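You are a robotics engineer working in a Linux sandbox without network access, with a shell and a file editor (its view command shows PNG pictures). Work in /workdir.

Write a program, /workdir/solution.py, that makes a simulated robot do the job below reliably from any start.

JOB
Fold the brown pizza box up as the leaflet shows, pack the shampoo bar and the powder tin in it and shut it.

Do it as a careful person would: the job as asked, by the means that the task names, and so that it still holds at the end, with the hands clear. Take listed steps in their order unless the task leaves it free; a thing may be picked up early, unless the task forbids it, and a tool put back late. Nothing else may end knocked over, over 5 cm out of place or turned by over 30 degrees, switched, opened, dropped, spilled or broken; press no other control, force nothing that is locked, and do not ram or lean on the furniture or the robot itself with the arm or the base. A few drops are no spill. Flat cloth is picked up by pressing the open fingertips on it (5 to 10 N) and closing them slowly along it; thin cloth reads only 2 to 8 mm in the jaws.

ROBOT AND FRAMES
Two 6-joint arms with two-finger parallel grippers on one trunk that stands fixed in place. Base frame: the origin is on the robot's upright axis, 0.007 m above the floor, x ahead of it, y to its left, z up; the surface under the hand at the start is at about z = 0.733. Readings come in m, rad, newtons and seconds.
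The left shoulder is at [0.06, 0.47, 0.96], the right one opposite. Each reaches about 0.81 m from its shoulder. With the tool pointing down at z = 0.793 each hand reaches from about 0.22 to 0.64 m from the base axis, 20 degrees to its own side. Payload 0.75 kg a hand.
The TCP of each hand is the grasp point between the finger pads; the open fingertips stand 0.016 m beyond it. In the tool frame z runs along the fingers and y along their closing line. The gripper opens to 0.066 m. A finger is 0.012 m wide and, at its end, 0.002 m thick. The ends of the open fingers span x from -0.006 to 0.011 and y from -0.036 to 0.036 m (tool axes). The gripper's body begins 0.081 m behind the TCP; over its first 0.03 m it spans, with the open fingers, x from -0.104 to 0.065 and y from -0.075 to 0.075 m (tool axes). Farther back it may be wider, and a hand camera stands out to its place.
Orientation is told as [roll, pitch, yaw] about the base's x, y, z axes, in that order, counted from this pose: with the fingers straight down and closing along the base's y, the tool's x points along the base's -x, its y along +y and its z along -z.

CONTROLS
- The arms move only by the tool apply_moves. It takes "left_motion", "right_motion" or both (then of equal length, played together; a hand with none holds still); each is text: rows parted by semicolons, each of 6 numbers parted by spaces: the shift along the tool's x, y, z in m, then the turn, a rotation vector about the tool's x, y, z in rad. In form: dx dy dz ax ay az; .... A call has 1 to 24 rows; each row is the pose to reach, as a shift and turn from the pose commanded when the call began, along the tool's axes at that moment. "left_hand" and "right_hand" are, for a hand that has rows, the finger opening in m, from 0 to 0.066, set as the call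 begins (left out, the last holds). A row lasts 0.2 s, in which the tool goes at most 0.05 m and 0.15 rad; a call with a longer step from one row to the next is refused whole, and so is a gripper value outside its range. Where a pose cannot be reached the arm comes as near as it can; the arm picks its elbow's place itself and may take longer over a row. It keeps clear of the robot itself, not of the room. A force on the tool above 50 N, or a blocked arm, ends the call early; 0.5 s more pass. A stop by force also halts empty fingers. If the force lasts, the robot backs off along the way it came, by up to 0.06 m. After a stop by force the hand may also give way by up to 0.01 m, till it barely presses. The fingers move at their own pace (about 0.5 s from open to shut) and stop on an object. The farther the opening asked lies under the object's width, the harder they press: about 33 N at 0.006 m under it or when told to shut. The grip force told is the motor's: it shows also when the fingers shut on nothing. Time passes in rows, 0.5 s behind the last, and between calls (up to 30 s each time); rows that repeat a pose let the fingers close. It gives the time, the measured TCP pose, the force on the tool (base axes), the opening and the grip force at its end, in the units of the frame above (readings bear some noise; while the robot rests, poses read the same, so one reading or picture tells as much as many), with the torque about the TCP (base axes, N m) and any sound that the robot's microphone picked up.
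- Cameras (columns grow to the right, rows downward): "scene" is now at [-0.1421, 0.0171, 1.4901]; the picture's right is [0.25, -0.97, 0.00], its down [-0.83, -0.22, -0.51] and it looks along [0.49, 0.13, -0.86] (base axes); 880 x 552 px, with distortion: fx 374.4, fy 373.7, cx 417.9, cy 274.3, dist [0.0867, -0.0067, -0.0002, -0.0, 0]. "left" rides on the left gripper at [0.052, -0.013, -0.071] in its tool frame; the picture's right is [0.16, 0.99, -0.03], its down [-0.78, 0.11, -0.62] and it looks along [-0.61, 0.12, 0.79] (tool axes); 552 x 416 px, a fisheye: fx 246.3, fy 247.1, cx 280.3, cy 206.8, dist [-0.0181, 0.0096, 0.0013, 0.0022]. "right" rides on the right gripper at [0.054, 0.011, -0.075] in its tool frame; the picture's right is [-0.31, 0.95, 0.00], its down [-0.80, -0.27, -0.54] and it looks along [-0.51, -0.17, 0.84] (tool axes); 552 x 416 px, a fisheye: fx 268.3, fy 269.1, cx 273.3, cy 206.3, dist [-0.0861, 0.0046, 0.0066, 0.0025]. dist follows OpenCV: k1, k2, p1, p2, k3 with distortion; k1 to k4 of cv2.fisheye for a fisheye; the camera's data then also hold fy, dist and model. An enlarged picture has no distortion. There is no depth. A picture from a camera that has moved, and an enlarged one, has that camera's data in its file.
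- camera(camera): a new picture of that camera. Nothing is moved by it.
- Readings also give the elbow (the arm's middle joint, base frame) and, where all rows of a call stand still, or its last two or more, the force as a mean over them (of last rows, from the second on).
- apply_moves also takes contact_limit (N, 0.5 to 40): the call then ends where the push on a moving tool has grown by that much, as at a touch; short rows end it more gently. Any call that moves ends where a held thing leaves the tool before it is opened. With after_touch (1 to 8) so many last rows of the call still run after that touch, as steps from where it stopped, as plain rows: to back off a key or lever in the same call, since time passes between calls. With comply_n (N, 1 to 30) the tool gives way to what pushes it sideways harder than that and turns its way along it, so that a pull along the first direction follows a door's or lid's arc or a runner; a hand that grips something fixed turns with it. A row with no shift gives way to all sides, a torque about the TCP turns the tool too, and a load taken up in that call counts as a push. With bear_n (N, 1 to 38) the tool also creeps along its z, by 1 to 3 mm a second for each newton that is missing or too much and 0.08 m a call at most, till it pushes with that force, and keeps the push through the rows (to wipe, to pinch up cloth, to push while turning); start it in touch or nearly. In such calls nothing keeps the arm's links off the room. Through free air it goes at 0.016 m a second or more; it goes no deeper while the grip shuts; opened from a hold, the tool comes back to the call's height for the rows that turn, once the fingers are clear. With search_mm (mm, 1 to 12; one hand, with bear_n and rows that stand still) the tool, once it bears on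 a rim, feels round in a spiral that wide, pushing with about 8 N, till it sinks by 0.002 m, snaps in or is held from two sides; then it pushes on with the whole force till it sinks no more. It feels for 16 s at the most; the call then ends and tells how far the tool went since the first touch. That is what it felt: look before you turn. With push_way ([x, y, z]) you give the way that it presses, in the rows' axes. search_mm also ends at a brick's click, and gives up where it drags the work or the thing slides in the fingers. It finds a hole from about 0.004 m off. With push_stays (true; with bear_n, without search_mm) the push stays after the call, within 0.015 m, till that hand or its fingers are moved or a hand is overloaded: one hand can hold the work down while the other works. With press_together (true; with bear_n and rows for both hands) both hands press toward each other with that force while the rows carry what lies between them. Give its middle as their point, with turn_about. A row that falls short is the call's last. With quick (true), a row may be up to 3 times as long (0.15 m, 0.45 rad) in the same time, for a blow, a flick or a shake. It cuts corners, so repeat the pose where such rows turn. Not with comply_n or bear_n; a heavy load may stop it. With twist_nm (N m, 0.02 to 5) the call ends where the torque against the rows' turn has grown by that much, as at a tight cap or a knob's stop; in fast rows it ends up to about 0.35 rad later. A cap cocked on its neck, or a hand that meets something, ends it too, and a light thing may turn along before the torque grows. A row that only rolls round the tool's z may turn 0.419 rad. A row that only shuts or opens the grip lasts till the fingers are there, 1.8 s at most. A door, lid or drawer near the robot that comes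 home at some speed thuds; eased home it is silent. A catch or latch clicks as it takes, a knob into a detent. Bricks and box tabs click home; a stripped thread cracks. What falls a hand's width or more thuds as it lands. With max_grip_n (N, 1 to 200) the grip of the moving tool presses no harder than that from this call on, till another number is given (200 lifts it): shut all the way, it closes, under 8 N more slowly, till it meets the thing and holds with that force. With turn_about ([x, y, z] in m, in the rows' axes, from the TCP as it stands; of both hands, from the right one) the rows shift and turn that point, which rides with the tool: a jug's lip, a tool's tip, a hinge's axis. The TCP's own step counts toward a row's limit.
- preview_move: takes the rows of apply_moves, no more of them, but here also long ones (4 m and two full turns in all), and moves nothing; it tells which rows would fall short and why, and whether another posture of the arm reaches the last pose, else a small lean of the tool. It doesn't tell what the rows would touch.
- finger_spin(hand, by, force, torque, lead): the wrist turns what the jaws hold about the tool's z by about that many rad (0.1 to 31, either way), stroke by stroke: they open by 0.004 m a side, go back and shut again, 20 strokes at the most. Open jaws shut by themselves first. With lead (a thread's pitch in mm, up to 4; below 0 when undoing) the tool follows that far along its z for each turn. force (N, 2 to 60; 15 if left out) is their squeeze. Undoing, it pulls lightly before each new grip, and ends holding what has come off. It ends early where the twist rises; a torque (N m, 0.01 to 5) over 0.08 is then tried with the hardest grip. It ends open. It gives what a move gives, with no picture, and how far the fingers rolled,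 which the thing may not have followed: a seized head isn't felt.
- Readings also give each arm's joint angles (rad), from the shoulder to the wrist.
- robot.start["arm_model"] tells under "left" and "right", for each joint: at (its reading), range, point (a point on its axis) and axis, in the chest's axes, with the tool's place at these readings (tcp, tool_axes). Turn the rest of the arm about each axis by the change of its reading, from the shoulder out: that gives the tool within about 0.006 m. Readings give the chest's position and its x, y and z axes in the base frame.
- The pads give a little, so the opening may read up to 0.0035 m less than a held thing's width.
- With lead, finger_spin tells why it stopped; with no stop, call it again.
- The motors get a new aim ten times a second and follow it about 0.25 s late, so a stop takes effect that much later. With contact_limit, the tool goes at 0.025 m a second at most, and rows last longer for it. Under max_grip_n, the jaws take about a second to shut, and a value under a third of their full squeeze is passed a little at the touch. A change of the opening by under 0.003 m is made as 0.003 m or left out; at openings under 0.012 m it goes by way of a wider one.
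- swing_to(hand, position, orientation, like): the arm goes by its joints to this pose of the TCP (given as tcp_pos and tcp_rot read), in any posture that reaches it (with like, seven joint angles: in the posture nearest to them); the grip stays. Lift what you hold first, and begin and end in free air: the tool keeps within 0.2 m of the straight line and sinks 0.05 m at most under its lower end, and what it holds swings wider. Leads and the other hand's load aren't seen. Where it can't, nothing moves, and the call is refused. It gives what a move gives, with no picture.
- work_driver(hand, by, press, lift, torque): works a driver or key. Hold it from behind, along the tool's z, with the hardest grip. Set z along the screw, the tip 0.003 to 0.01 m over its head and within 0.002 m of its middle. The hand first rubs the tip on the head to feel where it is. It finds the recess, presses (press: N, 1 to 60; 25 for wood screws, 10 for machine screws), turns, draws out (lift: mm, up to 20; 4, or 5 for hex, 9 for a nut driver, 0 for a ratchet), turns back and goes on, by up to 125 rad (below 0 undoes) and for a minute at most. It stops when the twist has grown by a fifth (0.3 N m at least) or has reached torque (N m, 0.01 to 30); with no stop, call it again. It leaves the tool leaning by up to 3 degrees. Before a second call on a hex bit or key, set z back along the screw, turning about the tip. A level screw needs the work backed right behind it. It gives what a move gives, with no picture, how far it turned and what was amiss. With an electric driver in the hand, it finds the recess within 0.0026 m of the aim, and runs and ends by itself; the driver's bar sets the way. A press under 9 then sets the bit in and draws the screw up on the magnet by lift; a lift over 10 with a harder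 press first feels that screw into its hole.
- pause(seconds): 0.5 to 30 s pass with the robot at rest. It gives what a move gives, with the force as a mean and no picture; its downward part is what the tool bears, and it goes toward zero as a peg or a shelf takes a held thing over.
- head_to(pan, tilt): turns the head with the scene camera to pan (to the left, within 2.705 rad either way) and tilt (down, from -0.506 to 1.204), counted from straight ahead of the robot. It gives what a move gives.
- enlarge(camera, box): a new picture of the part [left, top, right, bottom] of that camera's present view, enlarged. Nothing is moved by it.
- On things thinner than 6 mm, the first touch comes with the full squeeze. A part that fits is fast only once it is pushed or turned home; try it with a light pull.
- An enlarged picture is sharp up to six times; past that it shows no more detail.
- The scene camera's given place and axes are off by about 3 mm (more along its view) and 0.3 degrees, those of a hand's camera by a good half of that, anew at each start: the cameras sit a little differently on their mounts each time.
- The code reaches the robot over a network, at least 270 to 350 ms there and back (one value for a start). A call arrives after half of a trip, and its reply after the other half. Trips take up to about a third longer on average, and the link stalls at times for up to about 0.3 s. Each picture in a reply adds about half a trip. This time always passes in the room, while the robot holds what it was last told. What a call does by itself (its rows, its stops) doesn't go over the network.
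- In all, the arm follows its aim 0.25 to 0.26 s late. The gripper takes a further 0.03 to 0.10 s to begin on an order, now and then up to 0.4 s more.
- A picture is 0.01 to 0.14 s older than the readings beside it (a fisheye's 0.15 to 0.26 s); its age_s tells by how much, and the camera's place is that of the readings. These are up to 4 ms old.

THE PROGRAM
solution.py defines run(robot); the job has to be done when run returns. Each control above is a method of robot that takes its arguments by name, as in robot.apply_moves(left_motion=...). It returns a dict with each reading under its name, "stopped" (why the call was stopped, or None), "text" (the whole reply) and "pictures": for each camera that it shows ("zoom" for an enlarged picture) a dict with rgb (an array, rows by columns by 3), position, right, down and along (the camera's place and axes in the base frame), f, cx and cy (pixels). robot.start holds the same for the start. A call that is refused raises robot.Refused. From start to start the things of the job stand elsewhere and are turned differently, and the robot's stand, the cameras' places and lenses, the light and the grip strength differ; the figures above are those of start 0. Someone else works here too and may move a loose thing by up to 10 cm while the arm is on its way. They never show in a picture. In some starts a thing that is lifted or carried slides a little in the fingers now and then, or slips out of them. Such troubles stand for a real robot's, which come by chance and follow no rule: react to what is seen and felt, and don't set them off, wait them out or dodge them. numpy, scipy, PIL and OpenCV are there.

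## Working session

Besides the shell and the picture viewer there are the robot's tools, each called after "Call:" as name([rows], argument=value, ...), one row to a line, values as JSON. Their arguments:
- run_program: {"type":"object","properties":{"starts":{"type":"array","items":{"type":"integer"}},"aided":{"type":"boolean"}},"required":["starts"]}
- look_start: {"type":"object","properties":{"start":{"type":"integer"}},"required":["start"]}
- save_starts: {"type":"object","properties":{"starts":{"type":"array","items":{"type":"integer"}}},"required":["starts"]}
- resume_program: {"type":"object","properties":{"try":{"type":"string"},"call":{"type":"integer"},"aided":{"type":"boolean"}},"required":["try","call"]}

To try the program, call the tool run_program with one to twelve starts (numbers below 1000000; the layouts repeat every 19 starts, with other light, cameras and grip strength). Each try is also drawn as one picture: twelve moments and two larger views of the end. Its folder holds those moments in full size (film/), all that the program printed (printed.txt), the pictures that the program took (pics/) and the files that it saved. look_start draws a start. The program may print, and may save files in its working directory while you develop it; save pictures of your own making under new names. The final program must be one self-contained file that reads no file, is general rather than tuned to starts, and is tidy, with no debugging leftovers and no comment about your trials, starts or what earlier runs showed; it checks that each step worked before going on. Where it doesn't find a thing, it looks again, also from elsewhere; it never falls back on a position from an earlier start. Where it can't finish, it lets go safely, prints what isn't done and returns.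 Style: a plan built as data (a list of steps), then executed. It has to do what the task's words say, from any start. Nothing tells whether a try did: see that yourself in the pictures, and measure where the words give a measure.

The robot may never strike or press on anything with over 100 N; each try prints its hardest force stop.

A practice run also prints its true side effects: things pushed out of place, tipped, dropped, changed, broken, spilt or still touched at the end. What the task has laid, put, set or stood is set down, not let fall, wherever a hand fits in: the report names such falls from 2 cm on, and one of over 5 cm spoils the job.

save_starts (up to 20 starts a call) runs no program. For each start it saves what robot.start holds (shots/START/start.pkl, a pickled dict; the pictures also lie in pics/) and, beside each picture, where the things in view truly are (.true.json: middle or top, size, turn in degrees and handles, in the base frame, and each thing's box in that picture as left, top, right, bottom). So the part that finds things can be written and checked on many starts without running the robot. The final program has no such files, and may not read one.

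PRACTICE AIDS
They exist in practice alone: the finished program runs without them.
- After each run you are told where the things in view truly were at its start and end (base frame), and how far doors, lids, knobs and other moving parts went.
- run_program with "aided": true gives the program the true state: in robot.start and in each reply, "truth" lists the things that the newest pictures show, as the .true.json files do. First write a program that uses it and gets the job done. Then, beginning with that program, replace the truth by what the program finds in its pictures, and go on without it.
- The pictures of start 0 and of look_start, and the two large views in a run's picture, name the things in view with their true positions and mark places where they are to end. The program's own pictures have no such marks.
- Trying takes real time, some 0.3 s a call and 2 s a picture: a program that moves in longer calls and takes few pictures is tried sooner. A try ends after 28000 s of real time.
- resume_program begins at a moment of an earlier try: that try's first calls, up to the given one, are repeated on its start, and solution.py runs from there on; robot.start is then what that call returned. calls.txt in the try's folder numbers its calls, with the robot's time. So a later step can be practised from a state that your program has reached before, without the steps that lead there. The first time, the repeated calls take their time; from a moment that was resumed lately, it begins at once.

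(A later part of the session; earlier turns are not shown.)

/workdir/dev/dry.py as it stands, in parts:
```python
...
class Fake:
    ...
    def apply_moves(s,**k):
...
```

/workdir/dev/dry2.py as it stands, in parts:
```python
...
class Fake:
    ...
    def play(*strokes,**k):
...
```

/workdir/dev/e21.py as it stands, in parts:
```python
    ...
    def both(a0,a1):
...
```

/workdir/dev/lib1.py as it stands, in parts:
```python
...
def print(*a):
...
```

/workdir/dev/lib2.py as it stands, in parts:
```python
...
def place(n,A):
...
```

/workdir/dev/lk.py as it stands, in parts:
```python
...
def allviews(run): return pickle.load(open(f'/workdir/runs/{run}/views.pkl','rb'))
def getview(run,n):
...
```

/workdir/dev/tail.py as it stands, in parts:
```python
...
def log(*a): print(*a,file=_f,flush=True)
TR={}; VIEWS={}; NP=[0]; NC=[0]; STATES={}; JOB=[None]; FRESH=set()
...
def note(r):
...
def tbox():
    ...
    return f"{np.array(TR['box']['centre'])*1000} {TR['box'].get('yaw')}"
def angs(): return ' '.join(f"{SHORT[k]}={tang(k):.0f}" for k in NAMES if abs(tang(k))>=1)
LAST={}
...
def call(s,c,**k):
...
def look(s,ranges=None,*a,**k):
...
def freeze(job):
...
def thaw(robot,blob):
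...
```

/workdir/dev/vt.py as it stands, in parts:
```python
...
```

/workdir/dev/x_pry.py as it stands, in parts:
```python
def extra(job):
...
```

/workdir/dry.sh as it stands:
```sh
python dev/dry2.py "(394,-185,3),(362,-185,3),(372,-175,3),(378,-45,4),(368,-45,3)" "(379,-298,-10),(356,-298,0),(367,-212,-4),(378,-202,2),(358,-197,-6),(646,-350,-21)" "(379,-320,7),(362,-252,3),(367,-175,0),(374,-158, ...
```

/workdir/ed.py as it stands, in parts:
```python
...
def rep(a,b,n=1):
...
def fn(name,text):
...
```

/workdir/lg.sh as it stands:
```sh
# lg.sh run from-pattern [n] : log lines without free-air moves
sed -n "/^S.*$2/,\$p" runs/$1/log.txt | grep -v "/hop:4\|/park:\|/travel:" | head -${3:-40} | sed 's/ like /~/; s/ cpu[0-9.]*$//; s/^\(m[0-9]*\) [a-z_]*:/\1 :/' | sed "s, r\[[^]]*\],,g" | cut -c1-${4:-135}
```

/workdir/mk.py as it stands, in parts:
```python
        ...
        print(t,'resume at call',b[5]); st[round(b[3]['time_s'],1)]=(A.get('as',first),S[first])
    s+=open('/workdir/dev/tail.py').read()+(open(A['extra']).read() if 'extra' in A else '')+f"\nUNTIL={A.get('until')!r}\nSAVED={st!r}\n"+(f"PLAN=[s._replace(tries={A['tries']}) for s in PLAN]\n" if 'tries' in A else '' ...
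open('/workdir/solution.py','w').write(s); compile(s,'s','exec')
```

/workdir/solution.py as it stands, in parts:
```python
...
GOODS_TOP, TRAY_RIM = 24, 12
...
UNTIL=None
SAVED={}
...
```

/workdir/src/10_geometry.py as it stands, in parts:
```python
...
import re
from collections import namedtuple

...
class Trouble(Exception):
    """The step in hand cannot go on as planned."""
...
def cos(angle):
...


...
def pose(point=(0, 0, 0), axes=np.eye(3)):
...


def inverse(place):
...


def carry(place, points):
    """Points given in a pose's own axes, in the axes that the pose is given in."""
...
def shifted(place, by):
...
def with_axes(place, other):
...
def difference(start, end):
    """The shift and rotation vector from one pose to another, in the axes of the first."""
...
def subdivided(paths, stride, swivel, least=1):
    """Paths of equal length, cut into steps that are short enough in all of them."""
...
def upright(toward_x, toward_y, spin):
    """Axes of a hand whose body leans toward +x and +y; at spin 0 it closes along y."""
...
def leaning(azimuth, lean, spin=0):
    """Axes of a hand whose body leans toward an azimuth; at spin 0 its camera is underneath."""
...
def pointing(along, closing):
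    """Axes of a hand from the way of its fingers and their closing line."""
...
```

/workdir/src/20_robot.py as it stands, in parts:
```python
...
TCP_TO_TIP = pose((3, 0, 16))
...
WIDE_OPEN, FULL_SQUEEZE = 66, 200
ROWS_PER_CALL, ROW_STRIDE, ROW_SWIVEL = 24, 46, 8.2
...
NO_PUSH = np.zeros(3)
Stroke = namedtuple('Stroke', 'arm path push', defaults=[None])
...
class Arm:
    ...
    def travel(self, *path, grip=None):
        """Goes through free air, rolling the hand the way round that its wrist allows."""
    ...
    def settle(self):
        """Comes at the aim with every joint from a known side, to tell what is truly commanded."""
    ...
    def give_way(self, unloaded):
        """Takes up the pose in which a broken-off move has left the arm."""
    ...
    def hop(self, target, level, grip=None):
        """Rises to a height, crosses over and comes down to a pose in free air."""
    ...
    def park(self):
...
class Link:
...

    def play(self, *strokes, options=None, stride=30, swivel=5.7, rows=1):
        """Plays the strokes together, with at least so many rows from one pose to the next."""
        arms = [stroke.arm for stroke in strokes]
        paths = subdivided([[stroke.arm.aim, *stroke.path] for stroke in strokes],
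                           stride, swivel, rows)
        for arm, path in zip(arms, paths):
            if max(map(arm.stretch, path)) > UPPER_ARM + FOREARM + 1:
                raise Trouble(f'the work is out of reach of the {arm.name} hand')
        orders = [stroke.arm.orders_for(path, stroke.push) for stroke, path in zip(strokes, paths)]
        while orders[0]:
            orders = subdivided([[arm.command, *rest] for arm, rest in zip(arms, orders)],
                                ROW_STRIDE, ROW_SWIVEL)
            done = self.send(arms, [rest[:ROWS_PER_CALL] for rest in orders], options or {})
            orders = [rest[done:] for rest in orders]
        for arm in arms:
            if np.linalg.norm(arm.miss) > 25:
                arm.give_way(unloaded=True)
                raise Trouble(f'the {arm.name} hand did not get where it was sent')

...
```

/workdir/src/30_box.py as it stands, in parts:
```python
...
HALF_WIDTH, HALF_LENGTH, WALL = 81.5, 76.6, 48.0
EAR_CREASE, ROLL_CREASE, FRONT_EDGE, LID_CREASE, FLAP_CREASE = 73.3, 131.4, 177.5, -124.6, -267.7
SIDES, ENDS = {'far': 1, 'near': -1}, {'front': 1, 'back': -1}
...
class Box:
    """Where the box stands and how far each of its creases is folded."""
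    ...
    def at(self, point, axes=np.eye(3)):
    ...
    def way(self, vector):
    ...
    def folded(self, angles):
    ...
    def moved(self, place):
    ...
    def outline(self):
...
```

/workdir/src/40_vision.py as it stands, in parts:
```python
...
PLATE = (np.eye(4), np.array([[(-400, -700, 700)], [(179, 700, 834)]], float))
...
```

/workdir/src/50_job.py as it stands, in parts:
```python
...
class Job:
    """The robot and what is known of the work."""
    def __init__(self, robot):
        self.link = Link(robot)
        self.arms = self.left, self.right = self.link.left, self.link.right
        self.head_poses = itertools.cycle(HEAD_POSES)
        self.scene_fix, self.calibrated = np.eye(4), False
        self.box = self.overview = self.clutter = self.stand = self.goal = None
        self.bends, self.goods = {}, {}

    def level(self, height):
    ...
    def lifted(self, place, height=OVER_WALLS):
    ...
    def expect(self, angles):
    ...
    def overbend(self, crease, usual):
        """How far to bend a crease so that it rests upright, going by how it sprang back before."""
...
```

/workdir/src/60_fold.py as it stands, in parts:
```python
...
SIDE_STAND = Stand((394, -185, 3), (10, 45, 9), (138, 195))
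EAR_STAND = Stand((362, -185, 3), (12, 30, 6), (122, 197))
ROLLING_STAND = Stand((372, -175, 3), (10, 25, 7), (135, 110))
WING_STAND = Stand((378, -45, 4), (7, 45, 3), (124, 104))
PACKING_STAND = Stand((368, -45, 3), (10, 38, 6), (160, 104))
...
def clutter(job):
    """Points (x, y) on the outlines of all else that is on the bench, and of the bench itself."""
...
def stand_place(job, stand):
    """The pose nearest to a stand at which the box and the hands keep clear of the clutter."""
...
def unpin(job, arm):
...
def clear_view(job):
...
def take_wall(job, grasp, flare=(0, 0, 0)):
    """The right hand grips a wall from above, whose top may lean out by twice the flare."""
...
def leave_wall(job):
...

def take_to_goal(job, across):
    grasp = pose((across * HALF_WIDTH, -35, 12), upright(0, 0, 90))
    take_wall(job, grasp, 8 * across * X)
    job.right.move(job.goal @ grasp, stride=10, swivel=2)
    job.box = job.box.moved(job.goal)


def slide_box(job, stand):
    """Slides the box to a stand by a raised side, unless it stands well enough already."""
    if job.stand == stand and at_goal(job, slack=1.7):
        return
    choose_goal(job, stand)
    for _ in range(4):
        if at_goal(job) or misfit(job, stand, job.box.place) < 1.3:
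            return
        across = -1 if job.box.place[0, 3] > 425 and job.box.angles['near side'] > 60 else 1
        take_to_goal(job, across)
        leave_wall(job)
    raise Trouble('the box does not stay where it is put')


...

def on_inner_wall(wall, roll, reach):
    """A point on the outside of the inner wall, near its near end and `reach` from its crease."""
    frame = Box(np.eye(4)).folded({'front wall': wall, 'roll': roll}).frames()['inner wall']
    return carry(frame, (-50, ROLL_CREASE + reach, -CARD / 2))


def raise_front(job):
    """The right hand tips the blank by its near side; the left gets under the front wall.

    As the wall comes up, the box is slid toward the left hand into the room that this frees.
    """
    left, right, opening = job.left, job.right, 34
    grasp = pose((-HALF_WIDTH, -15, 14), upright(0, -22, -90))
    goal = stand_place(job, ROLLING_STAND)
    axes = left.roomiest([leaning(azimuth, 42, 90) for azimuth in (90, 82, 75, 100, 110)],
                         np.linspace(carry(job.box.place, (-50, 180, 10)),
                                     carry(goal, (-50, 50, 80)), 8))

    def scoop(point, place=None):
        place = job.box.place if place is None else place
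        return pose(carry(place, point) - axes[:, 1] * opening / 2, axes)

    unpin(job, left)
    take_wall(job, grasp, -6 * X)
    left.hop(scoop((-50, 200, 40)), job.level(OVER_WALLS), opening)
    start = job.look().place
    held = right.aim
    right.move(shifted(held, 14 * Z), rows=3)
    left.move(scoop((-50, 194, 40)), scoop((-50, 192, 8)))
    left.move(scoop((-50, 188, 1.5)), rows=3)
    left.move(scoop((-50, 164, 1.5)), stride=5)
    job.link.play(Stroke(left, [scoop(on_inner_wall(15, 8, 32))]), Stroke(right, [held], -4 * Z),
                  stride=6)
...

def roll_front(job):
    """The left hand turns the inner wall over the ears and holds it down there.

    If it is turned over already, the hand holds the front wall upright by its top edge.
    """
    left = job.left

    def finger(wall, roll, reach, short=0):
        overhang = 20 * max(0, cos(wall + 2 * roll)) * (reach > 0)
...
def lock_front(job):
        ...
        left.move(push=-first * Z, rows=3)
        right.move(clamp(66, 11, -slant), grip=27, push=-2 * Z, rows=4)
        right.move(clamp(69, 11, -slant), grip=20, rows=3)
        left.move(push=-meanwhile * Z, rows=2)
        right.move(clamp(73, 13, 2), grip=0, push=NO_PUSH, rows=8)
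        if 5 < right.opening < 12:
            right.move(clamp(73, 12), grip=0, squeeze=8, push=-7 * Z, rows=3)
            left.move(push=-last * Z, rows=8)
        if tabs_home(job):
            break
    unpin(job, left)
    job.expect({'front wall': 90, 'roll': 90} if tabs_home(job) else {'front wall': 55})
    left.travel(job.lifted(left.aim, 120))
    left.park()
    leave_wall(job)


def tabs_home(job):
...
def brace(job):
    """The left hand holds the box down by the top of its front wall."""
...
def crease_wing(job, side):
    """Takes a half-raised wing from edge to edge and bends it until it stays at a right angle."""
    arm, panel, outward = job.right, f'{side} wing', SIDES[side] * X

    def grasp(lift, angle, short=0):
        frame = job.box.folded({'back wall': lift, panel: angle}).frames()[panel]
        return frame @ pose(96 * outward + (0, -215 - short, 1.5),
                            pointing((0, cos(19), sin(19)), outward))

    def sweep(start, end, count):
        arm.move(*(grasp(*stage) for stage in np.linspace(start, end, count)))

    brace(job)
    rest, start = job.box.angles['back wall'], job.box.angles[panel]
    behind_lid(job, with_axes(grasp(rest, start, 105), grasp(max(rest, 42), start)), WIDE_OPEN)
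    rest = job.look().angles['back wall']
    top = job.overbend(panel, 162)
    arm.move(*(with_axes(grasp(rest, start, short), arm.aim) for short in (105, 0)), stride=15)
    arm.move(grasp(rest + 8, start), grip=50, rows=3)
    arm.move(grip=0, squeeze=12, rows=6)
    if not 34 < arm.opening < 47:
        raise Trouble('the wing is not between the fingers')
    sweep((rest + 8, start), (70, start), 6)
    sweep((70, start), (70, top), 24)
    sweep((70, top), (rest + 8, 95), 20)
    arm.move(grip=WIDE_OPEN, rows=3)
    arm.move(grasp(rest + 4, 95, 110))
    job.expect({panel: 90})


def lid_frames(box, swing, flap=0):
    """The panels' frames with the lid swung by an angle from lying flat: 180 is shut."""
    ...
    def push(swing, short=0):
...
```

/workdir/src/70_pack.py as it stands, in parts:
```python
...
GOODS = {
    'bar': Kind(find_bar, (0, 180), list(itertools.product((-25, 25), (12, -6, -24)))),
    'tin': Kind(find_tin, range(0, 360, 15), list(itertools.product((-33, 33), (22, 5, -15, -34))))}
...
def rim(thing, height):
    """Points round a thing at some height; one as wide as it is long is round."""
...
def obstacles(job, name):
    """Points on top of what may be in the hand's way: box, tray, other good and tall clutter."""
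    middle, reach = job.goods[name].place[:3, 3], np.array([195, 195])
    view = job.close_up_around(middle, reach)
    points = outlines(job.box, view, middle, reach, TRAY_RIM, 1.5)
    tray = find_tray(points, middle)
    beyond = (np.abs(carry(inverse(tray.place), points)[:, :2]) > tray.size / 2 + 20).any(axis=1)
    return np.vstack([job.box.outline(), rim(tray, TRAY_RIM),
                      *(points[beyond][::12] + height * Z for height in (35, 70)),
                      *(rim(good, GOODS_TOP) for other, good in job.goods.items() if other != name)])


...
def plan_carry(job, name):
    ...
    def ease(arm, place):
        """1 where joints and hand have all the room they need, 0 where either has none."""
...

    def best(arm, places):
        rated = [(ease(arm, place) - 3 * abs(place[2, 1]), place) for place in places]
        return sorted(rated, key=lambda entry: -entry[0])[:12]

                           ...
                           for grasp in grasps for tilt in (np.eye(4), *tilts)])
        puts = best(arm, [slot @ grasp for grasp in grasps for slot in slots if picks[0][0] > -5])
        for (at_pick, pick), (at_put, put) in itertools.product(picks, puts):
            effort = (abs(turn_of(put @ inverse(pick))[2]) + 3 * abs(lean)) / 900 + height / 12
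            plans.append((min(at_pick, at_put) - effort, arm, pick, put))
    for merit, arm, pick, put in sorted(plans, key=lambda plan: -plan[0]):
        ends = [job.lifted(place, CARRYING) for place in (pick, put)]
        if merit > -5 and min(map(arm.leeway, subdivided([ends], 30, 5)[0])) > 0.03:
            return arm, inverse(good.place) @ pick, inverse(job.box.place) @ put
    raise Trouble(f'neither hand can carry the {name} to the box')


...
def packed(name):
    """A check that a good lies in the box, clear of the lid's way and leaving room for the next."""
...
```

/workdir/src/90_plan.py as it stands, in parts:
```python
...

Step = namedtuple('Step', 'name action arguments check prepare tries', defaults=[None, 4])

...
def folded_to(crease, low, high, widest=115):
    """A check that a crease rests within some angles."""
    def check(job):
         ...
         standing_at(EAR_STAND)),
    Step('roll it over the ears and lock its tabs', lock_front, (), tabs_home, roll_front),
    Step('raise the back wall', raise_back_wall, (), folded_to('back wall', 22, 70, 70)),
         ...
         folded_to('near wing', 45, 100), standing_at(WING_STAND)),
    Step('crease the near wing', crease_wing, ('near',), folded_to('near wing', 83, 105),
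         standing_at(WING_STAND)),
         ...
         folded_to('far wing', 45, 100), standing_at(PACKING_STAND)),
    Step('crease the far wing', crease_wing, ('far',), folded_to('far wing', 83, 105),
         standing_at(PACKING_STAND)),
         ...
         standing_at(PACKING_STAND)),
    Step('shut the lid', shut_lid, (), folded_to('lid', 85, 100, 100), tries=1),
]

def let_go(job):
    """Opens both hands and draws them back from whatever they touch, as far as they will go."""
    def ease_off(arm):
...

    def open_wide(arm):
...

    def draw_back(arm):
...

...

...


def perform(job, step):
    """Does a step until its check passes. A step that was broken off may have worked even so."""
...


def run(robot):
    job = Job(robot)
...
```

```bash
cd /workdir && cat dev/dry2.py; cat src/10_geometry.py | sed -n '/^def upright/,/^def subdivided/p'; cat ed.py
```

```text
exec(open('/workdir/dev/vt.py').read())
import traceback
# kinematic dry run: python dev/dry2.py "flat x,y,yaw" "roll" "pack" [z]
JOINT_STIFFNESS=JOINT_STIFFNESS*1e6
class Fake:
    class Refused(Exception): pass
    start=pickle.load(open('/workdir/shots/4/start.pkl','rb'))
    def pause(s,**k): return {}
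g=np.stack(np.meshgrid(*[np.linspace(0,1,4)]*3),-1).reshape(-1,3); BODY=np.concatenate([np.array(a)+(np.array(c)-a)*g for a,c in HAND_BODY])
def gap(P,blocks): return np.linalg.norm(np.maximum(0,np.maximum(blocks[0]-P[:,None],P[:,None]-blocks[1])),axis=2).min()
def dry(stands,z=736,easel=None,steps=None):
    job=Job(Fake()); W={a:66 for a in job.arms}; M={}; P={s:pose((x,y,z),turn(a*Z)) for s,(x,y,a) in zip((SIDE_STAND,EAR_STAND,ROLLING_STAND,WING_STAND,PACKING_STAND),stands)}; Q={}
    job.box=Box(P[SIDE_STAND]); job.look=lambda r={},**k:(job.expect({n:35 for n in r if "side" in n and job.n>8 and job.box.angles[n]<5}),job.box)[1]; globals()['stand_place']=lambda j,s:P[s]; job.link.clicks=2; globals()["clutter"]=lambda j:np.zeros((0,2))
    def low(k,v):
        if v<M.get(k,(999,))[0]:
            f=sys._getframe()
            while f and f.f_code is not step.action.__code__: f=f.f_back
            M[k]=(v,f.f_lineno-f.f_code.co_firstlineno if f else 0)
    def play(*strokes,**k):
        for row in zip(*subdivided([[s.arm.aim,*s.path] for s in strokes],20,6)):
            N={a:a.aim for a in job.arms}; N.update({s.arm:T for s,T in zip(strokes,row)})
            for s in strokes:
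                a=s.arm; T=N[a]; B=carry(T,BODY); n=a.name[0]; o=job.arms[a is job.left]
                low(n+'.reach',606-a.stretch(T)); low(n+'.table',B[:,2].min()-z+5); low(n+'.plate',gap(B,PLATE[1])); low('hands',gap(carry(inverse(N[o]),B),hand_blocks(W[o])))
                if easel is not None:
                    E=carry(inverse(easel),B); low(n+'.easel',np.maximum(abs(E[:,1])-210,E[:,2]*cos(54)-E[:,0]*sin(54)).min())
        Link.play(job.link,*strokes,**k)
    job.link.play=play
    def send(arms,orders,options):
        for a,o in zip(arms,orders):
            for T in o:
                a.command=T; n=a.name[0]; q=a.joints_for(T); low(n+'.sing',np.degrees(q[4])); low(n+'.jump',50-np.degrees(abs(q-Q.get(a,q)).max())); Q[a]=q
                for j in range(6): low(f'{n}.q{j}',np.degrees(min(q[j]-JOINT_LOW[j],JOINT_HIGH[j]-q[j]))*2)
        for a in arms:
            T=a.pose_at(a.joints_for(a.command)+JOINT_SAG-a.lead)@inverse(TCP_TO_TIP); W[a]=options.get(a.name+'_hand',W[a]/1000)*1000; w=W[a]
            if w==0 and 'crease' in step.name and 'slide_box' not in str(traceback.extract_stack()): w=40
            if w==0 and 'curl' in step.name: w=48
            if w==0 and 'side' in step.name and job.n<12 and 'slide_box' not in str(traceback.extract_stack()): w=52
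            w=w or (8 if 'lock' in step.name else 2)
            job.n+=1; job.link.reply={**job.link.reply,a.name+'_tcp_pos':T[:3,3]/1000,a.name+'_tcp_rot':Rotation.from_matrix(T[:3,:3]@upright(0,0,0)).as_euler('xyz'),a.name+'_gripper_width':w/1000}
        return len(orders[0])
    job.link.send=send; step=PLAN[0]; job.n=0
    for a in job.arms: a.park()
    for step in PLAN[2:]:
        if 'pack' in step.name: continue
        M.clear(); job.n=0
        try:
            if step.prepare and step.prepare is not tow_blank: step.prepare(job)
            job.n=0; step.action(job,*step.arguments)
        except Trouble as t: M[str(t)]=(0,0)
        bad=' '.join(f'{k}={round(v)}@{l}' for k,(v,l) in M.items() if v<14)
        if bad: print('  ',step.name,bad)
if __name__=='__main__':
    for a in sys.argv[1:]:
        v=eval(a); print(v); dry(v[:5],easel=pose((*v[5][:2],736),turn(v[5][2]*Z))@pose((-96,0,0)) if len(v)>5 else None)
def upright(toward_x, toward_y, spin):
    """Axes of a hand whose body leans toward +x and +y; at spin 0 it closes along y."""
    return turn(-toward_y * X) @ turn(toward_x * Y) @ turn(spin * Z) @ np.diag([-1., 1, -1])


def leaning(azimuth, lean, spin=0):
    """Axes of a hand whose body leans toward an azimuth; at spin 0 its camera is underneath."""
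    return turn(azimuth * Z) @ upright(lean, 0, spin + 180)


def pointing(along, closing):
    """Axes of a hand from the way of its fingers and their closing line."""
    along = unit(np.asarray(along, float))
    closing = unit(closing - along * np.dot(closing, along))
    return np.stack([np.cross(closing, along), closing, along], axis=1)


import glob
def rep(a,b,n=1):
    hits=[f for f in sorted(glob.glob('/workdir/src/*.py')) if a in open(f).read()]
    c=sum(open(f).read().count(a) for f in hits)
    if c!=n: print('!! FOUND',c,'times:',a[:70]); return
    for f in hits:
        s=open(f).read().replace(a,b); open(f,'w').write(s)
def fn(name,text):
    import re
    for f in sorted(glob.glob('/workdir/src/*.py')):
        s=open(f).read(); m=re.search(r'^( *)(def|class) '+name+r'\b.*\n((\1 +.*)?\n)*',s,re.M)
        if m:
            body=m[0].rstrip('\n'); end=m.start()+len(body)
            open(f,'w').write(s[:m.start()]+text.strip('\n')+s[end:] if text else s[:m.start()]+s[m.end():]); return
    print('!! no',name)
```

```bash
cd /workdir && sh lg.sh 067_start4 "roll it" 100 150 | sed -n '56,72p'
```

```text
L404 pic80 err[-0.7  0.5  0.3] ~0.67
m405 :15 r [45.4 72.8 79.6] e[0.4 1.8 -0.4] w53.6 F[-7 -8 1] fw=34 top=47 box[378 -201 746 -168]
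m406 :16 r [45.4 71.9 42.3] e[0.4 0.9 0.3] w53.6 F[0 0 3] fw=27 roll=30 top=42 box[387 -198 746 -163]
m407 :17 r [45.7 63.2 31.8] e[0.7 1.2 -1.2] w32.5 F[8 8 -3] ffe=93 fw=38 top=42
m408 :18 r [45 63.5 25.1] e[0 0.5 -0.9] w32.5 F[8 6 -4] ffe=91 fw=41 top=42 box[389 -200 746 -162]
m409 :19 l [-54.7 56.8 69.9] e[-2.7 -1.2 -2.1] w0.0 F[-3 12 2] ffe=85 fw=36 top=42 box[425 -213 746 -145]
m410 :20 l [-55.3 56.8 45.2] e[-3.3 -1.2 -1.8] w0.0 F[-1 3 2] ffe=83 top=42 box[428 -214 746 -143]
m411 :22 l [-57.6 79 4.8] e[-5.6 21 -42.2] w0.0 F[1 -2 2] top=42
m412 :19/ease_off:2 r [47.4 59.9 26.8] e[2.4 -3.1 -2.2] w32.5 F[5 5 -4]
m413 :19/open_wide:1 r [47.7 61 28.7] e[2.7 -2 -0.3] w65.5 F[8 6 -3] ffe=80 box[423 -200 746 -143]
m414 :19/draw_back:1 r [56.9 65 99.2] e[-0.2 2 -3.3] w65.5 F[0 1 -4] fw=41
m415 :19/rise:1 r [58 65.2 196.2] e[0.9 2.2 -3.8] w65.5 F[0 0 -2]
m416 :19/unwind:8 r [-105.6 -287.4 278.8] e[-2.6 1.5 1 ] w65.5 F[4 0 2]
m417 :19/settle:4 r [-105.2 -287.8 275.2] e[-2.1 1.1 -2.6] w65.5 F[-4 0 -3]
m418 :19/ease_off:2 l [-58.6 80.7 3.2] e[-0.9 1.7 -6.3] w0.0 F[2 -9 -4]
m419 :19/open_wide:1 l [-59 80.8 2.8] e[-1.4 1.8 -6.8] w65.7 F[3 -11 -5]
m420 :19/draw_back:1 l [-82 98.3 66.4] e[-1.2 1.8 -8.9] w65.7 F[3 -11 -3]
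```

```bash
cd /workdir && sh lg.sh 067_start4 "roll it" 100 150 | sed -n '51,55p'; cp -r src dev/src_067
```

```text
m398 :29/set_upright:2 l [-55.1 82.6 43.3] e[-0.1 1.5 -2 ] w0.0 F[-3 11 2] ns=74 ffe=89 nfe=97 fw=84 roll=34 top=47 box[370 -177 746 -176]
m399 :30 l [-54.9 83.2 42.4] e[0.1 2.1 -2.9] w0.0 F[3 1 14] nfe=95
m400 :33/leave_wall:1 r [85.5 -33 12.7] e[2 0.4 0.7] w43.7 F[3 2 -3] fs=75 ffe=80 nfe=80 fw=52 box[371 -200 746 -174]
m401 :33/leave_wall:2 r [84.1 -34.5 79.5] e[0.5 -1.1 -0.5] w43.7 F[0 0 -4]
m403 :13/hop:5 r [45.1 9.9 78.7] e[0.1 -0.1 -1.3] w53.6 F[-6 -5 1] top=47
```

```bash
cd /workdir && cat > /tmp/e1.py <<'E'
from ed import *
rep("""            done = self.send(arms, [rest[:ROWS_PER_CALL] for rest in orders], options or {})
            orders = [rest[done:] for rest in orders]
""","""            done = self.send(arms, [rest[:ROWS_PER_CALL] for rest in orders], jaws or {})
            orders, jaws = [rest[done:] for rest in orders], None
""")
rep("def play(self, *strokes, options=None, stride","def play(self, *strokes, jaws=None, stride")
fn('move','''
    def move(self, *path, push=None, grip=None, squeeze=FULL_SQUEEZE, **pace):
        """Goes through the poses in straight lines; with none it stays and works the grip."""
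        jaws = None if grip is None else {f'{self.name}_hand': min(grip, WIDE_OPEN) / 1000,
                                          'max_grip_n': squeeze}
        self.link.play(Stroke(self, path or [self.aim], push), jaws=jaws, **pace)
''')
fn('row_for','''
    def motion_for(self, orders):
        """The argument of apply_moves that takes this arm through some commanded poses."""
        start, *ends = (place @ inverse(TCP_TO_TIP) for place in (self.command, *orders))
        rows = [difference(start, end) * np.repeat([0.001, np.radians(1)], 3) for end in ends]
        return {f'{self.name}_motion': '; '.join(' '.join(map('{:.6f}'.format, row)) for row in rows)}

    def renew_push(self):
        """Gives its last command again: a stop of either arm takes the push from both."""
        order, self.command = self.command, self.reading
        orders, = subdivided([[self.command, order]], ROW_STRIDE, ROW_SWIVEL, 2)
        self.link.call('apply_moves', **self.motion_for(orders))
        self.command = order
''')
fn('send','''
    def send(self, arms, orders, jaws):
        """One call of apply_moves. Returns how many of its rows are done with."""
        motions = ChainMap(*(arm.motion_for(rows) for arm, rows in zip(arms, orders)))
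        reply = self.call('apply_moves', **motions, **jaws)
        stop = reply['stopped'] or ''
        ending = stop or ''.join(re.findall(r'\\w+ hand out of reach.*', reply['text']))
        row = re.search(r'row (\\d+)', ending)
        done = int(row[1]) if row else len(orders[0])
        for arm, rows in zip(arms, orders):
            arm.command = arm.reading if stop or ending and not arm.push.any() else rows[done - 1]
        if 'left the tool' in stop:
            for arm in {self.left, self.right} - set(arms):
                arm.renew_push()
            return max(done - 1, 1)
        if not ending or re.search(r'short by 0\\.00\\d* m and 0\\.0(?:[0-3]\\d*)? rad', ending):
            return done
        for arm in (self.left, self.right) if stop else arms:
            arm.give_way(unloaded=bool(stop))
        raise Trouble(ending)
''')
rep("from collections import namedtuple","from collections import ChainMap, namedtuple")

fn('take_to_goal','''
def take_side(job, side, axes):
    """The right hand grips a raised side; returns its pose in the box's axes."""
    grasp = pose((SIDES[side] * HALF_WIDTH, -35, 12), axes)
    take_wall(job, grasp, 8 * SIDES[side] * X)
    return grasp
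''')
E
sed -n 1,20p src/10_geometry.py; sed -n '/^def subdivided/,$p' src/10_geometry.py
```

```text
"""Folds the pizza box, packs the shampoo bar and the powder tin in it and shuts it.

Lengths are in mm, forces in N and angles in degrees; only the arms' joint angles are in rad.
A pose is a 4 x 4 matrix. The job is the list PLAN at the end, which run() works through.
"""
import contextlib
import copy
import itertools
import re
from collections import namedtuple

import cv2
import numpy as np
from scipy.ndimage import map_coordinates
from scipy.optimize import least_squares
from scipy.signal import fftconvolve
from scipy.spatial import cKDTree
from scipy.spatial.transform import Rotation


def subdivided(paths, stride, swivel, least=1):
    """Paths of equal length, cut into steps that are short enough in all of them."""
    result = [[] for _ in paths]
    for index in range(len(paths[0]) - 1):
        changes = np.array([difference(path[index], path[index + 1]) for path in paths])
        sizes = np.linalg.norm(changes.reshape(-1, 2, 3), axis=2) / (stride, swivel)
        count = max(least, int(np.ceil(sizes.max())))
        for rows, path, change in zip(result, paths, changes):
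            rows += [path[index] @ nudge(change * k / count) for k in range(1, count + 1)]
    return result


def upright(toward_x, toward_y, spin):
    """Axes of a hand whose body leans toward +x and +y; at spin 0 it closes along y."""
    return turn(-toward_y * X) @ turn(toward_x * Y) @ turn(spin * Z) @ np.diag([-1., 1, -1])


def leaning(azimuth, lean, spin=0):
    """Axes of a hand whose body leans toward an azimuth; at spin 0 its camera is underneath."""
    return turn(azimuth * Z) @ upright(lean, 0, spin + 180)


def pointing(along, closing):
    """Axes of a hand from the way of its fingers and their closing line."""
    along = unit(np.asarray(along, float))
    closing = unit(closing - along * np.dot(closing, along))
    return np.stack([np.cross(closing, along), closing, along], axis=1)
```

```bash
cd /workdir && python - <<'E'
s=open('/tmp/e1.py').read(); s=s[:s.index("fn('take_to_goal'")]; exec(s)
fn('take_to_goal','''
def take_side(job, side, tilt=0, spin=90):
    """The right hand grips a raised side; returns its pose in the box's axes."""
    grasp = pose((SIDES[side] * HALF_WIDTH, -35 - tilt, 13), upright(0, tilt, spin))
    take_wall(job, grasp, 7 * SIDES[side] * X)
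    return grasp


def bring_to_goal(job, grasp):
    job.right.move(job.goal @ grasp, stride=10, swivel=2)
    job.box = job.box.moved(job.goal)
''')
rep("""        across = -1 if job.box.place[0, 3] > 425 and job.box.angles['near side'] > 60 else 1
        take_to_goal(job, across)
""","""        distant = job.box.place[0, 3] > 425 and job.box.angles['near side'] > 60
        bring_to_goal(job, take_side(job, 'near' if distant else 'far'))
""")
rep("""    grasp = pose((-HALF_WIDTH, -15, 14), upright(0, -22, -90))
    goal = stand_place""","""    goal = stand_place""")
rep("    take_wall(job, grasp, -6 * X)\n","    take_side(job, 'near', *CLEAR_OF_FRONT)\n")
rep("""def on_inner_wall(""","""CLEAR_OF_FRONT = (-22, -90)


def on_inner_wall(""")
fn('roll_front','''
def turn_over(job):
    """The left hand turns the inner wall over the ears and holds it down there.

    The right hand holds each side upright in turn, so that its ear slips in under the fold.
    """
    left, wall, roll = job.left, job.box.angles['front wall'], job.box.angles['roll']

    def finger(wall, roll, reach=33, short=0):
        overhang = (46 - reach) * max(0, cos(wall + 2 * roll))
        return job.box.at(on_inner_wall(wall, roll, reach) + (-5, overhang + short, 0),
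                          leaning(np.interp(wall, (55, 90), (92, 130)), 35))

    def press(depth):
        left.move(finger(90, 45, 28), push=-3 * Z, stride=5)
        left.move(shifted(left.aim, -depth * Z), push=-4 * Z, rows=4)

    start, end = (wall, roll, 33 - roll / 2), (90, max(roll, 12), 33 - roll / 2)
    left.hop(job.lifted(finger(*start, 25), 115), job.level(130), 0)
    left.move(finger(*start, 25), stride=15)
    left.move(*(finger(*stage, 3) for stage in np.linspace(start, end, 10)), stride=10)
    left.move(finger(90, max(roll, 28), 34), push=job.box.way((0, -2, -1)), stride=5)
    press(4)
    job.expect({'front wall': 90, 'roll': 40, 'far front ear': 104, 'near front ear': 90,
                'near side': 84, 'far side': 82})
    leave_wall(job)
    take_side(job, 'far', *CLEAR_OF_FRONT)
    job.right.move(push=-4 * Z, rows=2)
    left.move(finger(90, 38, 28), push=NO_PUSH, rows=4)
    press(10)


def catch_fold(job):
    """The left hand takes the turned-over wall astride and holds it upright."""
    left, wall, roll = job.left, job.box.angles['front wall'], job.box.angles['roll']

    def saddle(wall, offset):
        return job.box.at(on_inner_wall(wall, roll, 0) + offset, leaning(102, 42, 90))

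    left.hop(saddle(wall, (-5, 30, 45)), job.level(130), 44)
    left.move(*(saddle(angle, (-5, -5, -2)) for angle in np.linspace(wall, 88, 6)), stride=10)
    left.move(saddle(92, (-5, -9, -12)), grip=34, push=-8 * Z, rows=5)


def roll_front(job):
    """Gets the left hand to hold the front wall upright with its inner wall over the ears."""
    job.stand, job.goal = ROLLING_STAND, stand_place(job, ROLLING_STAND)
    bring_to_goal(job, take_side(job, 'near', *CLEAR_OF_FRONT))
    job.right.move(push=-4 * Z, rows=2)
    job.expect({'near side': 90})
    rolled = job.look(FRONT_RANGES).angles['roll'] > 42
    (catch_fold if rolled else turn_over)(job)
    job.expect({'front wall': 88, 'roll': 54, 'far front ear': 90, 'near front ear': 90,
                'near side': 88, 'far side': 88})
    leave_wall(job)
''')
rep("CLEAR_OF_FRONT = (-22, -90)\n","CLEAR_OF_FRONT = (-22, -90)\nFRONT_RANGES = {'front wall': (15, 92), 'roll': (0, 90)}\n")
rep("""        if tabs_home(job):
            break
    unpin(job, left)
    job.expect({'front wall': 90, 'roll': 90} if tabs_home(job) else {'front wall': 55})
    left.travel(job.lifted(left.aim, 120))
    left.park()
    leave_wall(job)
""","""        if job.link.clicks >= TABS:
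            break
    leave_wall(job)
    left.move(push=-28 * Z, rows=12)
    unpin(job, left)
    clear_view(job)
""")
fn('tabs_home','''
def front_locked(job):
    """A check that both tabs have clicked and that the front wall stays shut by itself."""
    clicked = job.link.clicks >= TABS
    job.expect({'front wall': 90, 'roll': 90} if clicked else {'front wall': 52})
    angles = job.look(FRONT_RANGES).angles
    if min(angles['front wall'], angles['roll']) < 75:
        job.link.clicks = 0
    return job.link.clicks >= TABS
''')
rep("CLEAR_OF_FRONT = (-22, -90)\n","TABS = 2\nCLEAR_OF_FRONT = (-22, -90)\n")
rep("lock_front, (), tabs_home, roll_front)","lock_front, (), front_locked, roll_front)")
rep("job.overbend(panel, 162)","job.overbend(panel, 167)")
rep("folded_to('near wing', 83, 105)","folded_to('near wing', 85.5, 105)")
rep("folded_to('far wing', 83, 105)","folded_to('far wing', 84.5, 105)")
E
python mk.py; sh dry.sh
```

```text
((394, -185, 3), (362, -185, 3), (372, -175, 3), (378, -45, 4), (368, -45, 3))
   roll it over the ears and lock its tabs r.reach=13@35 hands=10@0
   fold the near wing r.reach=4@14 r.q5=4@20
((379, -298, -10), (356, -298, 0), (367, -212, -4), (378, -202, 2), (358, -197, -6), (646, -350, -21))
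   raise the near side r.plate=11@6
   fold the near front ear in r.sing=13@21
   raise the front wall r.plate=10@16
   roll it over the ears and lock its tabs hands=10@0
   fold the far wing r.easel=8@14
   crease the lid r.q5=3@11
((379, -320, 7), (362, -252, 3), (367, -175, 0), (374, -158, 2), (353, -159, -3))
   raise the near side r.plate=10@6
   roll it over the ears and lock its tabs hands=10@0
   fold the near wing r.q5=14@20
   crease the lid r.q5=4@11
((410, -230, 24), (374, -162, 9), (377, -162, 10), (378, -45, 4), (378, -45, 4))
   roll it over the ears and lock its tabs r.reach=4@35 hands=10@0 r.q1=12@16
   fold the near wing r.reach=4@14 r.q5=4@21
```

```bash
cd /workdir && python - <<'E'
from ed import *
fn('shut_lid','''
def at_front(job, y, height):
    return job.box.at((0, y, height), upright(0, 55, -90))


def flap_inside(box):
    return box.angles['back wall'] + box.angles['lid'] > 162 and box.angles['flap'] > 76


def tuck_flap(job):
    """The right hand brings back wall and lid over while the left tucks the flap in."""
    left, right = job.left, job.right

    def straddle(swing, short=0):
        behind = job.box.at((0, -80, 35))[:3, 3]
        line = carry(lid_frames(job.box, swing)['lid'],
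                     np.linspace((0, LID_CREASE - 20, -2.5), (0, LID_CREASE - 70, -2.5), 200))
        on_lid = line[np.abs(np.linalg.norm(line - behind, axis=1) - 60).argmin()]
        axes = pointing(np.cross(on_lid - behind, job.box.way(X)), on_lid - behind)
        return pose((behind + on_lid) / 2 - short * job.box.way(Y), axes)

    def on_flap(swing, flap):
        point = carry(lid_frames(job.box, swing, flap)['flap'], (0, FLAP_CREASE - 20, -3.5))
        return with_axes(pose(point), at_front(job, 0, 0))

    if flap_inside(job.box):
        return
    brace(job)
    right.travel(straddle(125, 80), grip=60)
    right.settle()
    job.look()
    right.move(straddle(125, 50), *map(straddle, np.linspace(125, 155, 8)), stride=8)
    left.move(push=NO_PUSH, rows=3)
    left.move(at_front(job, 80, 58))
    for bend in (118, 126, 134):
        left.move(at_front(job, 120, 65), at_front(job, 120, 125))
        job.expect({'back wall': 88, 'lid': 60})
        angles = job.look({'lid': (30, 75), 'flap': (-20, 80)}).angles
        if angles['back wall'] + angles['lid'] < 138:
            raise Trouble('the lid is caught on a wall')
        bends, swings = np.linspace(angles['flap'] - 35, bend, 12), np.linspace(155, 169, 10)
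        left.move(shifted(on_flap(155, bends[0]), 10 * Z))
        left.move(*(on_flap(155, flap) for flap in bends), push=job.box.way((0, -2.5, -1)))
        job.link.play(Stroke(left, [on_flap(swing, bend) for swing in swings]),
                      Stroke(right, list(map(straddle, swings)), job.box.way((0, 3, -2))))
        left.move(at_front(job, 90, 68), push=NO_PUSH, stride=6)
        right.move(push=-2 * Z)
        left.move(at_front(job, 125, 85))
        job.expect({'back wall': 87, 'lid': 82, 'flap': 92})
        if flap_inside(job.look({'flap': (0, 92)})):
            return
        right.move(*map(straddle, swings[::-1]), push=NO_PUSH)
    raise Trouble('the flap does not go in')


def press_lid(job):
    """Presses the lid home and gives its creases time to take the new shape."""
    left, right = job.left, job.right
    left.hop(at_front(job, 50, 92), job.level(100), WIDE_OPEN)
    left.move(at_front(job, 52, 54), stride=6)
    left.move(push=-8 * Z, rows=4)
    if right.push.any():
        right.move(right.aim @ pose(-60 * Z), push=NO_PUSH)
    job.link.call('pause', seconds=10)
    clear_view(job)
    job.expect({crease: 90 for crease in job.box.angles if crease})


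def stays_shut(job):
    job.link.call('pause', seconds=10)
    box = job.look({'lid': (20, 100), 'back wall': (40, 90), 'flap': (-25, 90)})
    return flap_inside(box) and box.angles['back wall'] + box.angles['lid'] > 176
''')
s=open('src/90_plan.py').read()
a=s.index("Step = namedtuple"); b=s.index("def let_go"); c=s.index("def perform")
s=s[:a].rstrip('\n')+'''
# A step is tried until its check passes. If it never does, work goes back to the step named in
# `setback`, and from there on whatever no longer passes its check is done again.

Step = namedtuple('Step', 'name action arguments check prepare tries setback',
                  defaults=[None, 4, None])
MOST_SETBACKS = 4


def blank_found(job):
    return job.box is not None


def calibrated(job):
    return job.calibrated


def folded_to(crease, least, span=(0, 115), others=()):
    """A check that a crease, looked for within a span of angles, rests at no less than one."""
    return lambda job: job.look({**dict(others), crease: span}).angles[crease] >= least


def side_upright(side):
    return folded_to(f'{side} side', 72, (45, 110), {f'{side} {end} ear': (-24, 4) for end in ENDS})


def standing_at(stand):
    return lambda job: slide_box(job, stand)


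PLAN = [
    Step('find the flat box', find_blank, (), blank_found),
    Step('calibrate on it', calibrate, (), calibrated),
    Step('raise the far side', raise_side, ('far',), folded_to('far side', 52), tow_blank),
    Step('crease the far side', crease_side, ('far',), side_upright('far'),
         standing_at(SIDE_STAND)),
    Step('raise the near side', raise_side, ('near',), folded_to('near side', 52),
         standing_at(SIDE_STAND)),
    Step('crease the near side', crease_side, ('near',), side_upright('near'),
         standing_at(SIDE_STAND)),
    *(Step(f'fold the {side} {end} ear in', fold_ear, (side, end, tilt),
           folded_to(f'{side} {end} ear', 72), standing_at(EAR_STAND))
      for side, end, tilt in (('far', 'front', 6), ('far', 'back', 0),
                              ('near', 'front', -18), ('near', 'back', 0))),
    Step('raise the front wall', raise_front, (), folded_to('front wall', 28, (0, 100)),
         standing_at(EAR_STAND)),
    Step('roll and lock the front wall', lock_front, (), front_locked, roll_front),
    Step('raise the back wall', raise_back_wall, (), folded_to('back wall', 22, (0, 70))),
    Step('fold the near wing', fold_lid_panel, ('near wing', (-104, -228), -10, (90, 90)),
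         folded_to('near wing', 45), standing_at(WING_STAND)),
    Step('crease the near wing', crease_wing, ('near',), folded_to('near wing', 85.5),
         standing_at(WING_STAND)),
    Step('fold the far wing', fold_lid_panel, ('far wing', (104, -228), 17, (65, 65)),
         folded_to('far wing', 45), standing_at(PACKING_STAND)),
    Step('crease the far wing', crease_wing, ('far',), folded_to('far wing', 84.5),
         standing_at(PACKING_STAND)),
    Step('fold the flap', fold_lid_panel, ('flap', (0, -286), 0, (None, 20)),
         folded_to('flap', 45), standing_at(PACKING_STAND)),
    Step('see that the front wall holds', clear_view, (), front_locked,
         standing_at(PACKING_STAND), tries=1, setback='roll and lock the front wall'),
    *(Step(f'pack the {name}', pack, (name,), packed(name), tries=6) for name in GOODS),
    Step('crease the lid', crease_lid, (), folded_to('lid', 23, (0, 70)),
         standing_at(PACKING_STAND), tries=1, setback='crease the near wing'),
    Step('shut the lid', press_lid, (), stays_shut, tuck_flap, tries=3),
]


'''+s[b:c]+'''def perform(job, step, begun):
    """Does a step until its check passes. One that was begun before may be done already."""
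    for _ in range(step.tries):
        before = job.box
        try:
            if begun and step.check(job):
                return True
            if step.prepare:
                step.prepare(job)
            step.action(job, *step.arguments)
            if step.check(job):
                return True
            print(f'Trying to {step.name}: the check did not pass.')
        except Trouble as trouble:
            print(f'Trying to {step.name}: {trouble}.')
            let_go(job)
            job.box, begun = before and job.box.folded(before.angles), True
    return False


def run(robot):
    job, names = Job(robot), [step.name for step in PLAN]
    index = furthest = setbacks = 0
    while index < len(PLAN):
        step, furthest = PLAN[index], max(index, furthest)
        if perform(job, step, begun=index < furthest):
            index += 1
        elif step.setback and setbacks < MOST_SETBACKS:
            index, setbacks = names.index(step.setback), setbacks + 1
        else:
            let_go(job)
            print('Not done:', '; '.join(names[index:]) + '.')
            return
    print('The box is folded, packed and shut.')
'''
open('src/90_plan.py','w').write(s)
t=open('dev/tail.py').read()
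a=t.index("def run(robot)")
t=t[:a]+'''_perform,_run,_Job=perform,run,Job
class Halt(Exception): pass
SKIP=[None]
def perform(job,step,begun):
    if SKIP[0] and step.name!=SKIP[0]: return True
    SKIP[0]=None
    STATES.setdefault(step.name,freeze(job)); pickle.dump(STATES,open('state.pkl','wb'))
    log(f"S{NC[0]} t{job.link.reply['time_s']:.0f} {step.name} | {tbox()} {angs()}")
    if UNTIL and step.name.startswith(UNTIL): raise Halt
    if 'before' in globals(): before(job,step)
    return _perform(job,step,begun)
def run(robot):
    t=robot.start['time_s']; SKIP[0],STATE=SAVED[min(SAVED,key=lambda k:abs(k-t))] if t>1 else (None,None)
    note(robot.start); job=JOB[0]=thaw(robot,STATE) if STATE else _Job(robot)
    globals()['Job']=lambda robot:job
    try:
        with contextlib.suppress(Halt): _run(robot)
        if 'extra' in globals(): extra(job)
    except Exception: print(traceback.format_exc()[-900:])
    log(f"S{NC[0]} t{job.link.reply['time_s']:.0f} end | {tbox()} {angs()} cpu {time.process_time():.0f}")
    pickle.dump(VIEWS,open('views.pkl','wb'))
'''
t=t.replace("def angs(): return ","def angs(): return f\"top={TR.get('wall top',{}).get('now',0):.0f} \"+")
open('dev/tail.py','w').write(t)

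rep('''    """Points on top of what may be in the hand's way: box, tray, other good and tall clutter."""''',
    '''    """Points on top of what may be in the hand's way: box, tray, goods, clutter and robot."""''')
rep("""    return np.vstack([job.box.outline(), rim(tray, TRAY_RIM),
""","""    plate = PLATE[1][1, 0] * (1, 0, 1) + np.mgrid[-75:16:30, -200:201:20, 15:16].reshape(3, -1).T
    return np.vstack([job.box.outline(), rim(tray, TRAY_RIM), plate + middle * Y,
""")
rep("""        rated = [(ease(arm, place) - 3 * abs(place[2, 1]), place) for place in places]
""","""        rated = [(ease(arm, place) - 3 * abs(place[2, 1]) - failures(place) / 2, place)
                 for place in places]
""")
rep("""    def best(arm, places):
""","""    def failures(place):
        return sum(np.abs(difference(place, tried)).max() < 8 for tried in job.picks)

    def best(arm, places):
""")
rep("""            return arm, inverse(good.place) @ pick""","""            job.picks.append(pick)
            return arm, inverse(good.place) @ pick""")
rep("self.bends, self.goods = {}, {}","self.bends, self.goods, self.picks = {}, {}, []")
E
sed -i "s/if 'pack' in step.name: continue/if 'pack' in step.name or 'see that' in step.name: continue/" dev/dry2.py
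python mk.py; sh dry.sh | head -4; cat > /tmp/t.py <<'E'
exec(open('/workdir/dev/lk.py').read().split("if __name__")[0])
def redo(a):
    run,n=a; v,V=getview(run,n); k=list(V[4])[0]
    class J(Job):
        def __init__(s): s.box=Box(*V[2]); s.calibrated=True
        def box_view(s): return v
    j=J(); side_upright(k.split()[0])(j); b=j.box
    return f"{run[9:]} "+' '.join(f'{b.angles[c]:.0f}/{V[5][c]:.0f}' for c in b.angles if c and c.startswith(k.split()[0]) and 'wing' not in c)
from multiprocessing import Pool
for side in 'far side','near side':
    jobs=[(r.split('/')[-1],n) for r in sorted(glob.glob('/workdir/runs/067*')) for n,V in allviews(r.split('/')[-1]).items() if len(V)>4 and V[4] and side in V[4] and V[2][1][side]==80]
    print(side,'; '.join(Pool(2).map(redo,jobs)))
E
python /tmp/t.py
```

```text
((394, -185, 3), (362, -185, 3), (372, -175, 3), (378, -45, 4), (368, -45, 3))
   roll and lock the front wall r.reach=13@35 hands=10@0
   fold the near wing r.reach=4@14 r.q5=4@20
((379, -298, -10), (356, -298, 0), (367, -212, -4), (378, -202, 2), (358, -197, -6), (646, -350, -21))
far side 0 73/76 -2/-1 -2/-1; 1 79/81 -9/-9 -9/-9; 1 79/82 -10/-9 -9/-9; 1 79/82 -10/-10 -10/-10; 10 76/78 -0/0 0/0; 16 73/74 -1/-1 -2/-1; 17 73/75 -1/-1 -1/-1; 18 75/77 -2/-1 -1/-1; 28 75/77 -1/0 0/0; 3 70/73 -2/-1 -1/-1; 3 75/78 -1/-0 -0/-0; 4 73/75 -2/-1 -2/-1; 5 72/75 -2/-1 -2/-1; 5 76/78 -1/0 0/0; 6 76/77 -1/-1 -1/-1; 8 75/77 -1/-1 -1/-1
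near side 0 81/81 -2/-3 -2/-3; 10 80/79 -1/-1 -1/-1; 16 80/80 -7/-7 -7/-7; 17 81/81 -5/-5 -5/-5; 18 77/77 -1/-0 -1/-0; 28 79/78 -2/-2 -2/-2; 3 78/77 -1/-0 0/0; 4 74/75 -2/-0 0/0; 5 77/78 -3/-2 -2/-3; 6 86/85 -7/-7 -6/-7; 8 82/81 -5/-5 -5/-5
```

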